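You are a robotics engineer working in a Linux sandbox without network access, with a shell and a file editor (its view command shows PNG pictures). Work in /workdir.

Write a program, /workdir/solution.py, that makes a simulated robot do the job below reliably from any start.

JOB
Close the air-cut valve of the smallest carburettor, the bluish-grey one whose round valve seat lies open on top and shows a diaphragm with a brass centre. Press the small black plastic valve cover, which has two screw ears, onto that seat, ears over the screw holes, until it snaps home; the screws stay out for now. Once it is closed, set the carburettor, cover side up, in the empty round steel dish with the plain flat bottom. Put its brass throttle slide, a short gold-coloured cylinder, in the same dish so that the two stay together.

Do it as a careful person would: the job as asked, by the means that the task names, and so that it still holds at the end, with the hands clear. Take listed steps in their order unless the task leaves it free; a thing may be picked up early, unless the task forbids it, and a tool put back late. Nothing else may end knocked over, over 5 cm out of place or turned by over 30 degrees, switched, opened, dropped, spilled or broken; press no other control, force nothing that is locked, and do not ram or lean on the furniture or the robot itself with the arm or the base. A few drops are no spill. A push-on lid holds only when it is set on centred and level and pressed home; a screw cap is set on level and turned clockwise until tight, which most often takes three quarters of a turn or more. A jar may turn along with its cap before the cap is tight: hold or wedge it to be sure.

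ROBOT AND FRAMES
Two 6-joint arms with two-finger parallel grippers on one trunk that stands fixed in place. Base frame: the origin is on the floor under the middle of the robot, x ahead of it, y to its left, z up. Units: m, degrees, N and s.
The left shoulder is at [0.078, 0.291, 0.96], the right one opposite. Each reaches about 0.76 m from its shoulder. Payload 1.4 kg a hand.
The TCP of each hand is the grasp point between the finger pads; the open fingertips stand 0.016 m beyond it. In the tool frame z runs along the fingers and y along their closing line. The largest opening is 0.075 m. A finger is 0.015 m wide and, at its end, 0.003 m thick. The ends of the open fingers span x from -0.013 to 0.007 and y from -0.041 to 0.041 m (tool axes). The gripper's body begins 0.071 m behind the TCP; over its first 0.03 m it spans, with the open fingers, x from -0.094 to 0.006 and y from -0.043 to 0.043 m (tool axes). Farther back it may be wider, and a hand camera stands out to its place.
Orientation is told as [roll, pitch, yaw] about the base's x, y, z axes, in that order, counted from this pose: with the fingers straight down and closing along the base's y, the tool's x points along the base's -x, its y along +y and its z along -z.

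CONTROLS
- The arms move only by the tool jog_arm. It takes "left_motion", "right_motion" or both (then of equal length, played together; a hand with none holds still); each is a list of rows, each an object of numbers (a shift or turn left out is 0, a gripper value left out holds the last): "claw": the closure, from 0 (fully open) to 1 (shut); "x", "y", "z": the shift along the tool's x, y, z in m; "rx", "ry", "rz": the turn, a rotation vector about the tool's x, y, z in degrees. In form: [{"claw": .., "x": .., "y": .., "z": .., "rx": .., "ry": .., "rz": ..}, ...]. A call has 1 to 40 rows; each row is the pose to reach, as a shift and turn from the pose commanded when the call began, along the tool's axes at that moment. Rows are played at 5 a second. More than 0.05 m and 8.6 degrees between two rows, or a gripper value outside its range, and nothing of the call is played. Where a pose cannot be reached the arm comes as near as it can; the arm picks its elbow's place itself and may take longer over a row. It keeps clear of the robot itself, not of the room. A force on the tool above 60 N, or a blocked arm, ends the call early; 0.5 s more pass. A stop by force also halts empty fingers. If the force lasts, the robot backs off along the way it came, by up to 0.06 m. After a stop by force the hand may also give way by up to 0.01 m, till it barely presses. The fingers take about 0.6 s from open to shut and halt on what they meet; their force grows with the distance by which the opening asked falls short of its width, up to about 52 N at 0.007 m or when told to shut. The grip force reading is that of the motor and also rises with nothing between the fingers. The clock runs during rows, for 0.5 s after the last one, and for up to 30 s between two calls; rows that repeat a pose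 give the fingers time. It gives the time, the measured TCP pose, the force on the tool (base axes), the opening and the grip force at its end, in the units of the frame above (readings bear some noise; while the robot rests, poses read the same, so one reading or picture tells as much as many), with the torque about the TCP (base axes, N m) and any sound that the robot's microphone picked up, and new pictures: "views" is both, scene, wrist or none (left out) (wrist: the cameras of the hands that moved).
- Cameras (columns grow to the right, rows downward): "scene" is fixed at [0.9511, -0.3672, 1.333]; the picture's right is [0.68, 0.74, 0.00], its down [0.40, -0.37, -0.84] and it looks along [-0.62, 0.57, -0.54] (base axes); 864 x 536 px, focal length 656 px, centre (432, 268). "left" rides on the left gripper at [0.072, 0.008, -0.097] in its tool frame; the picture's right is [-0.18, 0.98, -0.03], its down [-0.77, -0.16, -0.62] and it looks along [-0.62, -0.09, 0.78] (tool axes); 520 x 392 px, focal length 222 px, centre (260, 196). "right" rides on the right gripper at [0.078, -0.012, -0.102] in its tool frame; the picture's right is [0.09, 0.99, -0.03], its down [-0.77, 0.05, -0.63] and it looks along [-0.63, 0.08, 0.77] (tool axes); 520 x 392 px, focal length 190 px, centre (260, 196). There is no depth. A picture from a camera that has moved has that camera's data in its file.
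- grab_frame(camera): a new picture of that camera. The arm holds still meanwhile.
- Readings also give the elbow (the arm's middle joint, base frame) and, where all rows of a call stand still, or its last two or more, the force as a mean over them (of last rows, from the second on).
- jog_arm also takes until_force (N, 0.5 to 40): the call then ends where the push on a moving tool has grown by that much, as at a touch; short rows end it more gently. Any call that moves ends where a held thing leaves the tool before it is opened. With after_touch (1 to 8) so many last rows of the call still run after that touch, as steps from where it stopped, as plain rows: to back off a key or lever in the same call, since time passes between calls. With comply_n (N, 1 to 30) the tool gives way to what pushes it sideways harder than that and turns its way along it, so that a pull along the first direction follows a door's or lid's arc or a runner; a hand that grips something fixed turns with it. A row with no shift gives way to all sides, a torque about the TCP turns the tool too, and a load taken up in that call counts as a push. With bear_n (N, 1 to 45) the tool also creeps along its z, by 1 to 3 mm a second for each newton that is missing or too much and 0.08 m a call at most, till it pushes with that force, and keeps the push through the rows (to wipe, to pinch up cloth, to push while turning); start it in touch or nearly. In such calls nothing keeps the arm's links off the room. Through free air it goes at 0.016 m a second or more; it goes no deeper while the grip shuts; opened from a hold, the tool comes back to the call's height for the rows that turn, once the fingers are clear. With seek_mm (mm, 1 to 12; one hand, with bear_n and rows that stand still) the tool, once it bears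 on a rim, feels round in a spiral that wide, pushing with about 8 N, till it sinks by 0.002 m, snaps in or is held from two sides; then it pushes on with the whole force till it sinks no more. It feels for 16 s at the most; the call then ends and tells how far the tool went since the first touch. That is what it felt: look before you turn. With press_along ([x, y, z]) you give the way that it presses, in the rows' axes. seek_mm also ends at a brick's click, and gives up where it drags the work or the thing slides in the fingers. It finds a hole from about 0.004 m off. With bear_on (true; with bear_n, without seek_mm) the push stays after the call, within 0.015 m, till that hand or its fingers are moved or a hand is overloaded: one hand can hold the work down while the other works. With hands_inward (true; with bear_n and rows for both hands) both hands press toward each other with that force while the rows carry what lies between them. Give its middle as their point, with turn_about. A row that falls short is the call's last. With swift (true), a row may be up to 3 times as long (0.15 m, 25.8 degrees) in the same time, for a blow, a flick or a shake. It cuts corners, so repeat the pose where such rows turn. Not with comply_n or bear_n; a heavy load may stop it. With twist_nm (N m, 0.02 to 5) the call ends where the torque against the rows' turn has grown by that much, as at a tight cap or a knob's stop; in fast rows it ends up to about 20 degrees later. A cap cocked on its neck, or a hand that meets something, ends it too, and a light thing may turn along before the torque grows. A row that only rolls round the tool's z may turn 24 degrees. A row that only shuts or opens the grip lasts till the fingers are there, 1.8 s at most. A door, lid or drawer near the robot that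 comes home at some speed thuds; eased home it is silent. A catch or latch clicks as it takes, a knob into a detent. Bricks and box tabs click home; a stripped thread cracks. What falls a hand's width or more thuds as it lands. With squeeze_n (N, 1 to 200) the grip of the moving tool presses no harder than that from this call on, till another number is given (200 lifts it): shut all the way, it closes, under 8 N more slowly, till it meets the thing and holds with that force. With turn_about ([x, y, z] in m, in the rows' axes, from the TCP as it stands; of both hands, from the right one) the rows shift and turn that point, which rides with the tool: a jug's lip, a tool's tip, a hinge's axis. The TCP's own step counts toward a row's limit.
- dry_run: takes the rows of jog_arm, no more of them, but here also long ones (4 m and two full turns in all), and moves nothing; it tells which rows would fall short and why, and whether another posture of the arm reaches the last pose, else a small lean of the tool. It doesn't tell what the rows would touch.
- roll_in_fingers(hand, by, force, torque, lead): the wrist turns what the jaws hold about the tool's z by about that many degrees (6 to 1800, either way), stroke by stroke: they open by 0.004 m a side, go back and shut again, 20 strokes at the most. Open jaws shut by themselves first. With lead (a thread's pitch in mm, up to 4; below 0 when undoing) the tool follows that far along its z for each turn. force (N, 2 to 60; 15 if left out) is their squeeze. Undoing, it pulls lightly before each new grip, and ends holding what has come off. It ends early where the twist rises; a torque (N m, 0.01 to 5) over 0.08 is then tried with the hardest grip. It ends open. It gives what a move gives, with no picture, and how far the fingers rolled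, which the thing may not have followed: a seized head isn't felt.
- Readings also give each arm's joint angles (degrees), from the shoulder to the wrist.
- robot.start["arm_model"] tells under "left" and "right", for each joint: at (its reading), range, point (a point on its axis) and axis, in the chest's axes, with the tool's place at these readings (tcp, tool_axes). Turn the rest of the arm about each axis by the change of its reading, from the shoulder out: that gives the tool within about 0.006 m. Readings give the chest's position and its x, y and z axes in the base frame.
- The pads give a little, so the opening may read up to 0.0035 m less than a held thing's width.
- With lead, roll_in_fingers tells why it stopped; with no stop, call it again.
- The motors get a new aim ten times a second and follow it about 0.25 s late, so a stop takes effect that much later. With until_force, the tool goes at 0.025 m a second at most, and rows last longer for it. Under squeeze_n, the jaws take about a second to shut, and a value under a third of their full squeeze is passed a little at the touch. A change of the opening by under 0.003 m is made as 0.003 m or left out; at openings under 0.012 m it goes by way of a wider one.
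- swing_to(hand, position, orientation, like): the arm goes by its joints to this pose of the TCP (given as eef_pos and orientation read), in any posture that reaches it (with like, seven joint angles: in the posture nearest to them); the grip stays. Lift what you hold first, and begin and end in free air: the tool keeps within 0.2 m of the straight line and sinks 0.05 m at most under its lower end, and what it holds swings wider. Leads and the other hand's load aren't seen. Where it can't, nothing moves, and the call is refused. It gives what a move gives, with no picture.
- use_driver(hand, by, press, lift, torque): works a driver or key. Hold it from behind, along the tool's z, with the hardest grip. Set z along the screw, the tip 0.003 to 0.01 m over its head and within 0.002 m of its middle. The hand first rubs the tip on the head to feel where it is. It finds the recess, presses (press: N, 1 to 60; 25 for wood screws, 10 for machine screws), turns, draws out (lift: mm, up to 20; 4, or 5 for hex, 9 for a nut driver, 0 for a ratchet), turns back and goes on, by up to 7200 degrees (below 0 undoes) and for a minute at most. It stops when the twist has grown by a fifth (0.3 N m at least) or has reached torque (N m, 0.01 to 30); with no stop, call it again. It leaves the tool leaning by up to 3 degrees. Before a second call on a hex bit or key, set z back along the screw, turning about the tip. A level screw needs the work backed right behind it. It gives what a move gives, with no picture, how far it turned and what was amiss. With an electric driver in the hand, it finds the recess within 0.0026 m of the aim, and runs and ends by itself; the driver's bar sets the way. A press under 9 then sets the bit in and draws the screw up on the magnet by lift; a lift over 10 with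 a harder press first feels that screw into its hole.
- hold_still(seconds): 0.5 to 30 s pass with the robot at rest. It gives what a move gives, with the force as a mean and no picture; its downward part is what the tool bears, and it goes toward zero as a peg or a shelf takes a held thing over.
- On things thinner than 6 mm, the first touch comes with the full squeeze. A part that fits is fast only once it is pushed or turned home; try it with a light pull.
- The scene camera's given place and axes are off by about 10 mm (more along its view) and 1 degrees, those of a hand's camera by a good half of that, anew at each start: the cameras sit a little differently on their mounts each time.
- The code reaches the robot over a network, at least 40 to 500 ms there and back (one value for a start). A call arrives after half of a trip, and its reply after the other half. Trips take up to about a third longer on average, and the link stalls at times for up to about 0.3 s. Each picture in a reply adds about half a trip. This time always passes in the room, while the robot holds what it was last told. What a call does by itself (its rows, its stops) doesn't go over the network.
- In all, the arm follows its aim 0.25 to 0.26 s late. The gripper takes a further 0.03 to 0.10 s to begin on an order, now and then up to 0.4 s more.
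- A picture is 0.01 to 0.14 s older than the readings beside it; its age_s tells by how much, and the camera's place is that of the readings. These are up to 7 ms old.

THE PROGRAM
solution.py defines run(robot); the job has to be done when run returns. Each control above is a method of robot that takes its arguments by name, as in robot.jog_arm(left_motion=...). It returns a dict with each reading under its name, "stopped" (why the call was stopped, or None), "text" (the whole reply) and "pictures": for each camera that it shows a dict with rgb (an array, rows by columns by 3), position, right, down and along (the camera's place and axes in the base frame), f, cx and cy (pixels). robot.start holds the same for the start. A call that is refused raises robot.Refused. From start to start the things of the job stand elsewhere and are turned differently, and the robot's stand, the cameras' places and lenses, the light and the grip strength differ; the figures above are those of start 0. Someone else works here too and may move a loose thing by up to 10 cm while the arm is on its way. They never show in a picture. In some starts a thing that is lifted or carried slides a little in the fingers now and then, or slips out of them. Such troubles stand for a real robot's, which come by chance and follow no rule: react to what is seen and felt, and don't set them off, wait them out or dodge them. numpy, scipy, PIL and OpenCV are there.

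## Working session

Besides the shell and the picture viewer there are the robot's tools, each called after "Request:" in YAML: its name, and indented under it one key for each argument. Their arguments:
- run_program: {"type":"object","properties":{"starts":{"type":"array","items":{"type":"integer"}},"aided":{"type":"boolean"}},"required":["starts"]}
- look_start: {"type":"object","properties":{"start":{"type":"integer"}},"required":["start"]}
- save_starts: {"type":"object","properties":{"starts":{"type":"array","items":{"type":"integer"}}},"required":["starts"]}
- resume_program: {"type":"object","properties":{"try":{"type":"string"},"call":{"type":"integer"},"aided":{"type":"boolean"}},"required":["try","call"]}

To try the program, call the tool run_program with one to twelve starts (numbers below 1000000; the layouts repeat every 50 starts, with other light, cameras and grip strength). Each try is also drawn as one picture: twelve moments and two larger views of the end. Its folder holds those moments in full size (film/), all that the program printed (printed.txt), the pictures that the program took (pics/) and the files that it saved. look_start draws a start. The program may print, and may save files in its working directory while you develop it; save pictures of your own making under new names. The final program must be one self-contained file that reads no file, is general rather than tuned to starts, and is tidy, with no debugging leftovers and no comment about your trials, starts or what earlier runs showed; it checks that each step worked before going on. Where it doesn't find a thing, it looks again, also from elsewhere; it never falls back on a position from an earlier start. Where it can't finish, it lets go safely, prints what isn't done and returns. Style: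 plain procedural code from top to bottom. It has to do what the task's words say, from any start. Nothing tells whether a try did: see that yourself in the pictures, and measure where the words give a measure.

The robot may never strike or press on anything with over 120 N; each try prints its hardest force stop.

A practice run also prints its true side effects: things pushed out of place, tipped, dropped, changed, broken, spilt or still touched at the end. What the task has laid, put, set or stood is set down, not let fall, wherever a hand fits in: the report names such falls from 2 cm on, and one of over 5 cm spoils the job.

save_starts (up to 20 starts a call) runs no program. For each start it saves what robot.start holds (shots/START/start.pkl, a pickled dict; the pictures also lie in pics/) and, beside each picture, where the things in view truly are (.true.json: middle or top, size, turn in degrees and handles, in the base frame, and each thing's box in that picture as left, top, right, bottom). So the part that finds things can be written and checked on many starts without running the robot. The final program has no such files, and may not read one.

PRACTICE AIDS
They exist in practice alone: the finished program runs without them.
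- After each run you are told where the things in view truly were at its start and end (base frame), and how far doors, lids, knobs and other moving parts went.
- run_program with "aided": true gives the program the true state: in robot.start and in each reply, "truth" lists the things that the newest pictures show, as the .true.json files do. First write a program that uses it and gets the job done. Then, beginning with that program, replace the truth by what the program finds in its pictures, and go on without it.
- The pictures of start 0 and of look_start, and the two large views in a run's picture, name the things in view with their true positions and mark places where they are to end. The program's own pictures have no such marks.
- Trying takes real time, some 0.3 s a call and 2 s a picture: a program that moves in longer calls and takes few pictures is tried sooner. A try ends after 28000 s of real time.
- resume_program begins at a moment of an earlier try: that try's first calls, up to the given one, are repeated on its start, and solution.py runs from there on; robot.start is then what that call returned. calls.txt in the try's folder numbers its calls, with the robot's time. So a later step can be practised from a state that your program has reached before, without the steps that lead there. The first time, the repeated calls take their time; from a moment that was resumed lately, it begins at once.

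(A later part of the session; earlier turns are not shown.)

```bash
cd /workdir && ls && cat f.sh b.sh && ls src && wc -l src/* && ./f.sh && wc -l solution.py && awk 'length>100' solution.py | head
```

```text
__pycache__
b.sh
dev
f.sh
pics
runs
shots
solution.py
src
start0
tmp
#!/bin/sh
cat /workdir/src/*.py | sed -e :a -e '/^\n*$/{$d;N;ba' -e '}' > /workdir/solution.py && python -m py_compile /workdir/solution.py
#!/bin/sh
cat /workdir/src/[a-y]*.py "${1:-/workdir/src/z_run.py}" /workdir/dev/tail.py > /workdir/solution.py && python -m py_compile /workdir/solution.py
a_geometry.py
b_cameras.py
c_motion.py
d_finding.py
e_looking.py
f_planning.py
g_handling.py
z_run.py
  173 src/a_geometry.py
  246 src/b_cameras.py
  170 src/c_motion.py
  334 src/d_finding.py
  199 src/e_looking.py
  170 src/f_planning.py
  203 src/g_handling.py
   70 src/z_run.py
 1565 total
1565 solution.py
```

```bash
cd /workdir && sed -n 1,600p solution.py
```

```text
"""Close the small carburettor's air-cut valve, then put it and its throttle slide in the dish.

Lengths are in mm and angles in degrees. A pose is a 4 x 4 matrix (or a stack of them) in the
bench frame: the base frame raised to the bench top. A place is (x, y, yaw) on the bench.
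"""
from itertools import product
from types import SimpleNamespace as Record

import cv2
import numpy as np
from scipy import sparse
from scipy.spatial.transform import Rotation


# ---------------------------------------------------------------- poses and arm kinematics

X, Y, Z = 0, 1, 2
UPPER_ARM, FOREARM, WRIST, ELBOW_KINK = 264.0, 252.24, 74.0, 13.76
JOINT_LOW = np.array([-140, -88, 4, -88, -88, -118])
JOINT_HIGH = np.array([140, 118, 161, 88, 88, 118])


def shift(x, y, z):
    offset = np.stack(np.broadcast_arrays(x, y, z), -1)
    pose = np.zeros(offset.shape[:-1] + (4, 4)) + np.eye(4)
    pose[..., :3, 3] = offset
    return pose


def turn(axis, degrees):
    angle = np.radians(degrees)
    pose = np.zeros(angle.shape + (4, 4)) + np.eye(4)
    i, j = (axis + 1) % 3, (axis + 2) % 3
    pose[..., i, i] = pose[..., j, j] = np.cos(angle)
    pose[..., j, i], pose[..., i, j] = np.sin(angle), -np.sin(angle)
    return pose


def from_vector(vector):
    """The pose for a shift and a rotation vector, given as six numbers."""
    pose = shift(*np.moveaxis(vector[..., :3], -1, 0))
    pose[..., :3, :3] = Rotation.from_rotvec(vector[..., 3:], degrees=True).as_matrix()
    return pose


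def to_vector(pose):
    rotation = Rotation.from_matrix(pose[..., :3, :3]).as_rotvec(degrees=True)
    return np.concatenate([pose[..., :3, 3], rotation], -1)


def invert(pose):
    return np.linalg.inv(pose)


def apply(pose, points):
    return points @ np.swapaxes(pose[..., :3, :3], -1, -2) + pose[..., None, :3, 3]


def pose_of(place, height=0.0):
    place = np.asarray(place, float)
    return shift(place[..., 0], place[..., 1], height) @ turn(Z, place[..., 2])


def place_of(pose):
    return np.array([pose[X, 3], pose[Y, 3], np.degrees(np.arctan2(pose[Y, 0], pose[X, 0]))])


def raised(pose, height):
    return shift(0, 0, height) @ pose


def wrap(degrees):
    return (degrees + 180) % 360 - 180


def length(vector):
    return np.linalg.norm(vector, axis=-1)


def apart(first, second):
    """The level distance between places or points."""
    return length(np.subtract(first, second)[..., :2])


def link_poses(side, joints):
    """Shoulder, elbow, wrist and tool in the base frame; side is 1 (left) or -1 (right)."""
    q = np.moveaxis(joints, -1, 0)
    shoulder = shift(60, 300 * side, 960) @ turn(Z, q[0]) @ shift(20, 0, 0)
    elbow = shoulder @ turn(Y, q[1]) @ shift(0, 0, UPPER_ARM)
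    wrist = elbow @ turn(Y, q[2]) @ shift(0, 0, FOREARM)
    tool = (wrist @ turn(Y, q[3] + ELBOW_KINK) @ shift(0, 0, WRIST)
            @ turn(X, q[4]) @ turn(Z, q[5]) @ shift(44, 0, 166.3))
    return shoulder, elbow, wrist, tool


def forward(side, joints):
    return link_poses(side, joints)[-1]


def inverse(side, pose):
    """Joint angles for a tool pose in the base frame; beyond reach the arm stretches toward it."""
    axes = np.moveaxis(pose[..., :3, :], (-1, -2), (0, 1))
    x, y, z = axes[3] - 166.3 * axes[Z] - 44 * axes[X]
    x, y, z = x - 60, y - 300 * side, z - 960
    swing = np.arctan2(y, x)
    outward = axes[:, X] * np.cos(swing) + axes[:, Y] * np.sin(swing)
    sideways = axes[:, Y] * np.cos(swing) - axes[:, X] * np.sin(swing)
    pitch = np.arctan2(outward[Z], axes[Z, Z]) % (2 * np.pi)
    out, up = np.hypot(x, y) - 20 - WRIST * np.sin(pitch), z - WRIST * np.cos(pitch)
    cosine = (out ** 2 + up ** 2 - UPPER_ARM ** 2 - FOREARM ** 2) / (2 * UPPER_ARM * FOREARM)
    elbow = np.arccos(np.clip(cosine, -1, 0.985))
    shoulder = np.arctan2(out, up) - np.arctan2(FOREARM * np.sin(elbow),
                                                UPPER_ARM + FOREARM * np.cos(elbow))
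    return np.degrees(np.stack([swing, shoulder, elbow,
                                pitch - shoulder - elbow - np.radians(ELBOW_KINK),
                                -np.arcsin(np.clip(sideways[Z], -1, 1)),
                                np.arctan2(sideways[X], sideways[Y])], -1))


def levers(side, joints, point):
    """Torque (N m) on each joint for one newton that pulls a tool-frame point down."""
    nudged = joints[..., None, :] + 0.01 * np.eye(7, 6)
    height = forward(side, nudged)[..., Z, :] @ [*point, 1]
    return (height[..., 6:] - height[..., :6]) / np.radians(10)


def joint_margin(joints):
    """How far a posture stays from the joints' ends and from a stretched elbow."""
    room = np.minimum(joints - JOINT_LOW - [0, 0, 8, 0, 0, 0], JOINT_HIGH - joints)
    return room.min(-1)


def body_margin(side, joints):
    """How far the hand's camera and rail stay out of the zone round the cross-bar and arm bases."""
    corners = np.array([(85, 0, -120), (-20, 90, -70), (-20, -90, -70)])
    x, y, z = np.moveaxis(apply(forward(side, joints), corners), -1, 0)
    from_bar = length(np.maximum(np.stack([x - 150, abs(y) - 480, z - 850], -1), 0))
    return np.minimum(from_bar, np.hypot(x - 60, abs(y) - 300) - 65).min(-1) - 31


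# ---------------------------------------------------------------- shapes

def box(xs, ys, zs):
    return np.array(list(product(xs, ys, zs)), float)


def disc(x, y, radius, *heights):
    angle = np.radians(np.arange(0, 360, 10))
    return np.array([(x + radius * np.cos(a), y + radius * np.sin(a), z)
                     for a in angle for z in heights])


def finger(sign, width, part=slice(0, 3)):
    """Corners of a finger in the tool frame, from its tip to its root."""
    sections = [((-6, 7), (0, 2.5), [16]), ((-25, 7), (0, 7), [-4]), ((-80, 7), (0, 25), [-62])]
    corners = np.vstack([box(*section) for section in sections[part]])
    return (corners + [0, width / 2, 0]) * [1, sign, 1]


def hand_parts(width):
    half = max(48, width / 2 + 27)
    return [finger(1, width), finger(-1, width), box((-95, 7), (-half, half), (-125, -60))]


def arm_parts(arm):
    """Generous hulls round an arm's links and hand."""
    *joints, tool = raised(np.array(link_poses(arm.side, arm.joints)), -ROUGH_BENCH)
    shoulder, elbow, wrist = apply(np.array(joints), box((-55, 55), (-50, 50), (-45, 45)))
    hand = apply(tool, np.vstack([box((-110, 110), (-70, 70), (-60, -150)),
                                  box([0], (-50, 50), [30])]))
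    return [np.vstack(ends) for ends in ((shoulder, elbow), (elbow, wrist), (wrist, hand))]


# ---------------------------------------------------------------- pictures

def project(view, points):
    """Pixel coordinates of bench-frame points."""
    local = (points - view.pose[:3, 3]) @ view.pose[:3, :3]
    return view.centre + view.focal * local[..., :2] / np.maximum(local[..., 2:], 1)


def paint(canvas, corners, value):
    """Fill the convex hull of some (column, row) points."""
    hull = cv2.convexHull(np.round(np.clip(corners, -9000, 9000) * 16).astype(np.int32))
    cv2.fillConvexPoly(canvas, hull, value, shift=4)


def level_grid(middle, half, step, height=0.0):
    """Points on a level plane; x runs along the rows and y down the columns."""
    counts = np.round(np.divide(half, (step, step)))
    x, y = np.meshgrid(*(np.arange(-n, n + 1) * step + at for n, at in zip(counts, middle)))
    return np.dstack([x, y, np.full(x.shape, height)])


def sample(view, image, grid):
    return cv2.remap(np.float32(image), np.float32(project(view, grid)), None, cv2.INTER_LINEAR)


def blur(image, sigma):
    return cv2.GaussianBlur(np.float32(image), (0, 0), sigma)


def camera_pose(picture):
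    pose = shift(*np.multiply(picture['position'], 1000))
    axes = np.stack([picture['right'], picture['down'], picture['along']], 1)
    pose[:3, :3] = Rotation.from_matrix(axes).as_matrix()
    return pose


def make_view(picture, arm=None):
    """A picture's channels: warmth is red over blue, tone is low only for what is dark and cold."""
    rgb = np.asarray(picture['rgb'], np.float32)
    grey = np.log(rgb.mean(2) + 20) - 5
    smooth = blur(rgb, 0.7) + 12
    warmth = np.log(smooth[..., 0] / smooth[..., 2])
    warmth -= np.percentile(warmth[grey <= np.percentile(grey, 12)], 35)
    warmth = np.clip(warmth, -0.05, 0.4)
    edges = np.minimum(5 * np.hypot(*np.gradient(blur(grey, 0.7))), 0.5)
    view = Record(arm=arm, free=np.ones(grey.shape, np.uint8), slip=np.zeros(6), tips=[],
                  focal=picture['f'], centre=np.array([picture['cx'], picture['cy']]) - 0.5,
                  given=raised(camera_pose(picture), -ROUGH_BENCH), doubt=np.repeat([14, 0.8], 3))
    view.grey, view.warmth, view.edges = np.float16([grey, warmth, edges])
    view.tone = np.float16(grey + 2 * warmth)
    if arm:
        view.joints, view.width, view.doubt = arm.joints, arm.width, np.repeat([0.5, 0.13], 3)
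        view.pose = arm.mount
        blank_out(view, hand_parts(arm.width))
    return view


def blank_out(view, parts):
    for part in parts:
        paint(view.free, project(view, part), 0)
    view.free = cv2.erode(view.free, np.ones((3, 3)))


def best(finds):
    """Of some tuples, the one that begins with the highest score."""
    return max(finds, key=lambda find: find[0])


def peak(scores):
    """Value and position (last axis first, between the samples) of an array's highest point."""
    index = np.array(np.unravel_index(scores.argmax(), scores.shape))
    position = index.astype(float)
    for axis, step in enumerate(np.eye(scores.ndim, dtype=int)):
        if 0 < index[axis] < scores.shape[axis] - 1:
            before, at, after = (scores[tuple(index + k * step)] for k in (-1, 0, 1))
            position[axis] += (after - before) / (4 * at - 2 * before - 2 * after + 1e-9)
    return scores.max(), position[::-1]


def find_fingertips(view):
    """Note where the two fingertips show, as pairs of a tool-frame point and its pixel."""
    in_tool = Record(pose=view.arm.mount, centre=view.centre, focal=view.focal)
    half, reach, fine = 14, 26, 8
    for sign in (1, -1):
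        tip = np.array([7, sign * view.width / 2, 16])
        pixel = project(in_tool, tip)
        canvas = np.ones((fine * (2 * half + 1),) * 2, np.float32)
        corners = project(in_tool, finger(sign, view.width, slice(0, 2)))
        paint(canvas, (corners - pixel + half + 0.5) * fine - 0.5, 0)
        template = cv2.resize(canvas, None, fx=1 / fine, fy=1 / fine, interpolation=cv2.INTER_AREA)
        near = cv2.dilate(1 - np.round(template), np.ones((9, 9)))
        patch = cv2.getRectSubPix(np.float32(view.grey), (2 * (half + reach) + 1,) * 2, pixel)
        scores = cv2.matchTemplate(patch, blur(template, 0.7), cv2.TM_CCOEFF_NORMED, mask=near)
        score, position = peak(np.nan_to_num(scores, posinf=0))
        if score > 0.85:
            view.tips.append((tip, pixel + position - reach))


# ---------------------------------------------------------------- self-calibration

ROUGH_BENCH = 780
USUAL_SAG = np.array([0, 0.07, 0.03, 0.3, 0.43, 0])
PLAY = np.array([0.14, 0.1, 0.1, 0.1, 0.07, 0])
DRIFT_BY_WRIST_ZERO, MOST_DRIFT = np.array([4, 0, -0.5, 0, 0, 0]), 8.6
ERROR_DOUBT = np.tile([0.7, 0.7, 0.7, 3.5, 3.5, 3.5,      # the joints' zeros
                       4, 4, 10, 0.6, 0.6, 0.6,           # the camera on its bracket
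                       2, 2, 15, 0.2, 0.2, 0.2,           # the arm's base against the bench
                       3, 3, 2.5, 0.4, 1.2, 1.2,          # the drift of the readings' frame
                       0.01, 0.05, 0.05, 0.1, 0.1, 0.01,  # sag, degrees per N m
                       0.2, 0.4, 0.2, 0.1, 0.1, 0.05], 2)  # the joints' scales, per cent


def find_marks(view):
    """Spots in the bench top's mottling: their sight lines, places on the bench and descriptors."""
    eye, along = view.pose[:3, 3], view.pose[:3, 2]
    middle = eye + along * min(eye[Z] / max(-along[Z], 0.1), 250 if view.arm else 1500)
    half = 320 if view.arm else 520
    layers = np.dstack([view.grey, view.warmth, view.free])
    grey, warmth, free = cv2.split(sample(view, layers, level_grid(middle, half, 1)))
    detail = np.clip(128 + 560 * (blur(grey, 0.8) - blur(grey, 12)), 0, 255).astype(np.uint8)
    usable = cv2.erode(np.uint8((blur(warmth, 2) > 0.12) & (free > 0.99)), np.ones((13, 13)))
    spots, looks = cv2.SIFT_create(contrastThreshold=0.02).detectAndCompute(detail, usable)
    kept = np.argsort([-spot.response for spot in spots])[:1800 if view.arm else 4000]
    view.marks = np.array([spots[i].pt for i in kept]).reshape(-1, 2) - 0.25 - half + middle[:2]
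    view.looks = np.uint8(looks[kept]) if len(kept) else None
    pixels = project(view, np.pad(view.marks, ((0, 0), (0, 1))))
    view.rays = np.c_[(pixels - view.centre) / view.focal, np.ones(len(pixels))]


def link_marks(job, view):
    """Pair the newest view's marks with those of the earlier views that overlap it most."""
    def squares(other):
        return {tuple(square) for square in other.marks // 25}

    newest, covered = len(job.views) - 1, squares(view)
    overlap = [len(covered & squares(other)) for other in job.views[:-1]]
    for index in np.argsort(overlap)[-6:]:
        other = job.views[index]
        if overlap[index] < 8:
            continue
        twins = cv2.BFMatcher().knnMatch(np.float32(view.looks), np.float32(other.looks), k=2)
        pairs = np.array([(a.queryIdx, a.trainIdx) for a, b in twins
                          if a.distance < 0.78 * b.distance
                          and length(view.marks[a.queryIdx] - other.marks[a.trainIdx]) < 120])
        if len(pairs) < 15:
            continue
        _, agree = cv2.findHomography(view.marks[pairs[:, 0]], other.marks[pairs[:, 1]],
                                      cv2.RANSAC, 1.5)
        pairs = job.random.permutation(pairs[agree[:, 0] > 0])[:70]
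        if len(pairs) >= 15:
            job.links += [(newest, index, *view.rays[a], *other.rays[b]) for a, b in pairs]


def joint_drift(arm, pose):
    """The joints' share in the drift of the readings' frame; it fades near a stretched elbow."""
    change = 100 * (inverse(arm.side, arm.drift @ pose) - inverse(arm.side, pose))
    return change / np.maximum(abs(change).max(-1, keepdims=True) / MOST_DRIFT, 1)


def joint_errors(arm, joints):
    """What the true joint angles have beyond the readings: zero, scale, sag, play and drift."""
    weight = 12 * levers(arm.side, joints, (-30, 0, -100))
    return (arm.zero + arm.scale * (joints - [0, 35, 60, 55, 0, 0]) + arm.sag * weight
            + PLAY * np.tanh(weight / 0.05) + joint_drift(arm, forward(arm.side, joints)))


def true_pose(arm, joints):
    return arm.base @ forward(arm.side, joints + joint_errors(arm, joints))


def adopt(job, errors):
    """Put a set of the arms' and hand cameras' errors into effect; gives all views' poses."""
    job.errors = errors
    for arm, (zero, mount, base, drift, sag, scale) in zip(job.arms, errors.reshape(2, 6, 6)):
        foot, drift = shift(60, 300 * arm.side, 900), drift + zero[3] * DRIFT_BY_WRIST_ZERO
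        arm.zero, arm.sag, arm.scale = zero, sag + USUAL_SAG, scale / 100
        arm.mount = arm.given_mount @ from_vector(mount)
        arm.base = raised(foot @ from_vector(base) @ invert(foot), -ROUGH_BENCH)
        arm.drift = foot @ from_vector(drift / 100) @ invert(foot)
        views = [view for view in job.views if view.arm is arm]
        joints = np.reshape([view.joints for view in views], (-1, 6))
        for view, pose in zip(views, true_pose(arm, joints) @ arm.mount):
            view.given = pose
    poses = np.array([view.given for view in job.views])
    poses = poses @ from_vector(np.array([view.slip for view in job.views]))
    for view, pose in zip(job.views, poses):
        view.pose = pose
    return poses


def calibrate(job, rounds):
    """Adjust the errors and every view's own small slip till marks and fingertips agree."""
    links = np.reshape(job.links, (-1, 8))
    ends = links[:, :2].astype(int).T
    tips = [(view, *seen) for view in job.views for seen in view.tips]
    count = len(job.errors)
    doubt = np.concatenate([ERROR_DOUBT] + [view.doubt for view in job.views])

    def landing(poses, end):
        pose = poses[ends[end]]
        ray = np.einsum('nij,nj->ni', pose[:, :3, :3], links[:, 2 + 3 * end:5 + 3 * end])
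        ray *= pose[:, Z, 3:] / np.maximum(-ray[:, 2:], 0.05)
        return pose[:, :2, 3] + ray[:, :2], np.minimum(length(ray), 400)[:, None]

    def gap(first, second):
        return ((first[0] - second[0]) * 1000 / (first[1] + second[1])).ravel()

    def tip_gap():
        return np.ravel([project(Record(**{**vars(view), 'pose': view.arm.mount}), tip) - pixel
                         for view, tip, pixel in tips]) / 0.4

    for remaining in reversed(range(rounds)):
        errors, columns, nudge = job.errors, [], 1e-4
        for change in np.vstack([np.eye(count) * nudge, np.zeros(count)]):
            poses = adopt(job, errors + change)
            landed = landing(poses, 0), landing(poses, 1)
            columns.append(np.r_[gap(*landed), tip_gap()])
        misfit = columns.pop()
        rows = np.arange(2 * len(links))
        by_slip = sparse.csr_matrix((len(misfit), 6 * len(poses)))
        for axis, end in product(range(6), range(2)):
            moved = list(landed)
            moved[end] = landing(poses @ from_vector(np.eye(6)[axis] * nudge), end)
            where = rows, np.repeat(6 * ends[end] + axis, 2)
            by_slip += sparse.csr_matrix((gap(*moved) - misfit[rows], where), by_slip.shape)
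        slopes = sparse.hstack([sparse.csr_matrix((columns - misfit).T), by_slip]).tocsr() / nudge
        tolerance = 1.5 * 1.5 ** remaining
        weight = np.repeat(1 / (1 + (length(misfit.reshape(-1, 2)) / tolerance) ** 2), 2)
        values = np.concatenate([errors] + [view.slip for view in job.views])
        normal = (slopes.T @ sparse.diags(weight) @ slopes).toarray() + np.diag(doubt ** -2)
        values -= np.linalg.solve(normal, slopes.T @ (weight * misfit) + values / doubt ** 2)
        for view, slip in zip(job.views, values[count:].reshape(-1, 6)):
            view.slip = slip
        adopt(job, values[:count])


def add_view(job, picture, arm=None):
    view = make_view(picture, arm)
    job.views.append(view)
    adopt(job, job.errors)
    blank_out(view, [part for other in job.arms if not arm for part in arm_parts(other)])
    find_marks(view)
    link_marks(job, view)
    return view


# ---------------------------------------------------------------- moving the arms

DEAD_BAND = np.array([0.34, 0.7, 0.2, 0.25, 0.36, 0.33])
STIFFNESS = np.radians([75, 75, 75, 12, 12, 12])
TRAVEL_HEIGHT = 80
OPEN = 75
TIP = (0, 0, 16)


class Trouble(Exception):
    """A step didn't go as planned; the work has to be looked at afresh."""


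def read_pose(reply, name):
    position, angles = reply[name + '_eef_pos'], reply[name + '_orientation']
    pose = shift(*np.multiply(position, 1000))
    pose[:3, :3] = Rotation.from_euler('xyz', angles, degrees=True).as_matrix()
    return pose @ turn(Y, 180)


def read(job, reply):
    for arm in job.arms:
        joints = inverse(arm.side, read_pose(reply, arm.name))
        joints[0] = np.clip(arm.joints[0], joints[0] - PLAY[0], joints[0] + PLAY[0])
        arm.joints, arm.width = joints, reply[arm.name + '_gripper_width'] * 1000
    for line in reply['text'].splitlines():
        if line.startswith('heard') and ('snap' in line or 'pop' in line):
            job.snapped = line.rfind('snap') > line.rfind('pop')


def tool_pose(arm):
    return arm.trim @ true_pose(arm, arm.joints)


def rough_joints(arm, poses):
    """A quick estimate of the readings for many tool poses, whether in reach or not."""
    poses = invert(arm.base) @ poses
    return inverse(arm.side, poses) - arm.zero - joint_drift(arm, poses)


def joints_for(arm, pose):
    """The readings at which the tool truly has this pose, as far as the joints' ranges allow."""
    true = inverse(arm.side, invert(arm.trim @ arm.base) @ pose)
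    readings = true
    for _ in range(8):
        readings = 0.3 * readings + 0.7 * (true - joint_errors(arm, readings))
    return np.clip(readings, JOINT_LOW + 1, JOINT_HIGH - 1)


def command(job, arm, postures):
    """Play a series of commanded postures as rows of jog_arm."""
    for first in range(0, len(postures), 40):
        batch = np.clip(postures[first:first + 40], JOINT_LOW, JOINT_HIGH)
        steps = to_vector(invert(forward(arm.side, arm.command)) @ forward(arm.side, batch))
        steps[:, :3] /= 1000
        rows = [dict(zip(('x', 'y', 'z', 'rx', 'ry', 'rz'), step)) for step in steps.tolist()]
        reply = job.robot.jog_arm(**{arm.name + '_motion': rows})
        read(job, reply)
        arm.command = batch[-1]
        if reply['stopped'] or 'out of reach' in reply['text']:
            arm.command = arm.aim = arm.joints
            raise Trouble(reply['stopped'] or 'a pose was out of reach')


def follow(job, arm, path, pace, press=0.0):
    """Go along a path of readings at pace mm a row, at its end pressing down with some newtons.

    The joints are springs with friction, so each is led by its dead band and held against its load.
    """
    path = np.vstack([arm.aim, path])
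    poses = forward(arm.side, path)
    steps = to_vector(invert(poses[:-1]) @ poses[1:])
    way = np.r_[0, np.cumsum(np.maximum(length(steps[:, :3]), 4.5 * length(steps[:, 3:])) + 1e-6)]
    count = int(way[-1] / pace) + 3
    speed = np.minimum(np.minimum(np.arange(1, count + 1), np.arange(count, 0, -1)), 3)
    shares = np.cumsum(np.r_[speed, 0]) / speed.sum()
    postures = np.stack([np.interp(shares * way[-1], way, joint) for joint in path.T], 1)
    for posture, step in zip(postures, np.diff(postures, axis=0, prepend=path[:1])):
        arm.lead = np.clip(arm.lead + step / 0.1, -1, 1)
        posture += arm.lead * DEAD_BAND
    postures += (press * shares[:, None] - arm.load) * levers(arm.side, postures, TIP) / STIFFNESS
    jump = abs(postures[0] - arm.command).sum()
    lead_in = np.linspace(arm.command, postures[0], 2 + int(jump / 4))
    command(job, arm, np.vstack([lead_in[1:-1], postures]))
    arm.aim = path[-1]


def move(job, arm, pose, pace=8, press=0.0):
    """Go to a pose in a straight line."""
    start = arm.trim @ true_pose(arm, arm.aim)
    line = start @ from_vector(np.linspace(0, to_vector(invert(start) @ pose), 16)[1:])
    follow(job, arm, joints_for(arm, line), pace, press)


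def offset(pose, wanted):
    """How the fingertips stand off from a wanted pose, a degree of turn counting as half a mm."""
    turned = to_vector(invert(wanted) @ pose)[..., 3:]
    return np.concatenate([(pose - wanted)[..., :3, :] @ [*TIP, 1], turned / 2], -1)


def settle(job, arm, pose, tolerance):
    """Creep onto a pose in free air, sparing the shoulder, which sticks the most."""
    ease = np.array([1, 0.25, 0.6, 1, 0.5, 1])
    pose = arm.trim @ true_pose(arm, joints_for(arm, pose))
    for attempt in range(14 if tolerance < 2 else 4):
        error = offset(tool_pose(arm), pose)
        if length(error) < tolerance * 1.07 ** attempt:
            break
        nudged = arm.trim @ true_pose(arm, arm.joints + np.diag(ease) / 100)
        slopes = (offset(nudged, pose) - error) * 100
        step = -ease * np.linalg.solve(slopes @ slopes.T + 0.1 * np.eye(6), slopes @ error)
        if arm.load:
            give = np.sum(levers(arm.side, arm.joints, TIP) ** 2 / STIFFNESS) * np.radians(1000)
            excess = error[Z] - np.clip(error[Z], -2, 2)
            arm.load = np.clip(arm.load - 0.6 * excess / give, 2.3, 5)
        arm.aim, arm.lead = arm.joints, np.zeros(6)
        follow(job, arm, arm.joints + step, 4)


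def set_fingers(job, arm, width, **options):
    rows = [{'claw': float(np.clip(1 - width / OPEN, 0, 1))}]
    read(job, job.robot.jog_arm(**{arm.name + '_motion': rows}, **options))


def hand_points(width):
    """Points on the fingers, the gripper's body, the camera and its stalk, in the tool frame."""
    points = [[TIP], box((-95, -45, 7), (-46, 0, 46), (-70, -95)),
              box((-75, -13), (-30, 30), [-170]),
              apply(shift(85, 0, -120) @ turn(Y, -38), box(*[(-16, 0, 16)] * 3)),
              box((10, 30, 50), [0], [-112])]
    for sign in (1, -1):
        tip, middle, root = finger(sign, width).reshape(3, 4, 3)
        points += [*np.linspace(tip, middle, 4)[:-1], *np.linspace(middle, root, 9)]
    return np.vstack(points)


def travel(job, arm, pose):
    """Take the empty hand to a pose by its joints, over the top of everything on the bench."""
    goal = joints_for(arm, pose)
    path = np.linspace(arm.joints, goal, 30)
    for _ in range(30):
        low = apply(true_pose(arm, path), hand_points(arm.width))[..., Z].min(1) < TRAVEL_HEIGHT
        path[low, 1] -= 1
        path[body_margin(arm.side, path) < 0, 2] -= 1
    follow(job, arm, np.vstack([path, goal]), 28)


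def park(job, arm):
    """Take a hand up and out to its own side, where its commanded pose is also set afresh."""
    if arm.parked:
        return
    rest = np.array([40.0 * arm.side, 0, 72, 84, 0, 0])
    travel(job, arm, true_pose(arm, rest))
    pose = forward(arm.side, rest) @ turn(Y, 180)
    read(job, job.robot.swing_to(
        hand=arm.name, position=(pose[:3, 3] / 1000).tolist(), like=[-40, 0, 0, 86, 84, 90, 0],
        orientation=Rotation.from_matrix(pose[:3, :3]).as_euler('xyz', degrees=True).tolist()))
    arm.command, arm.aim, arm.parked = rest, rest, True


def call_up(job, arm):
    """Leave the bench to one arm, with its fingers open."""
    for other in job.arms:
        if other is not arm:
            park(job, other)
    arm.parked = False
    if arm.width < OPEN - 3:
        set_fingers(job, arm, OPEN)


# ---------------------------------------------------------------- the things, and finding them

SEAT = np.array([16.4, -34.4])
EARS = np.array([(13.4, -10.3), (-13.4, 10.3)])
LOBE = np.array([0, 17.5])
COVER_HOME = pose_of((*SEAT, -1), 46)
DISH_FLOOR = 14


def pattern(channel, margin, *patches, striped=False, within=('bench', 'dish')):
    """What a thing looks like in a channel: (corners, shade) patches, on shade 1 within a margin.
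```

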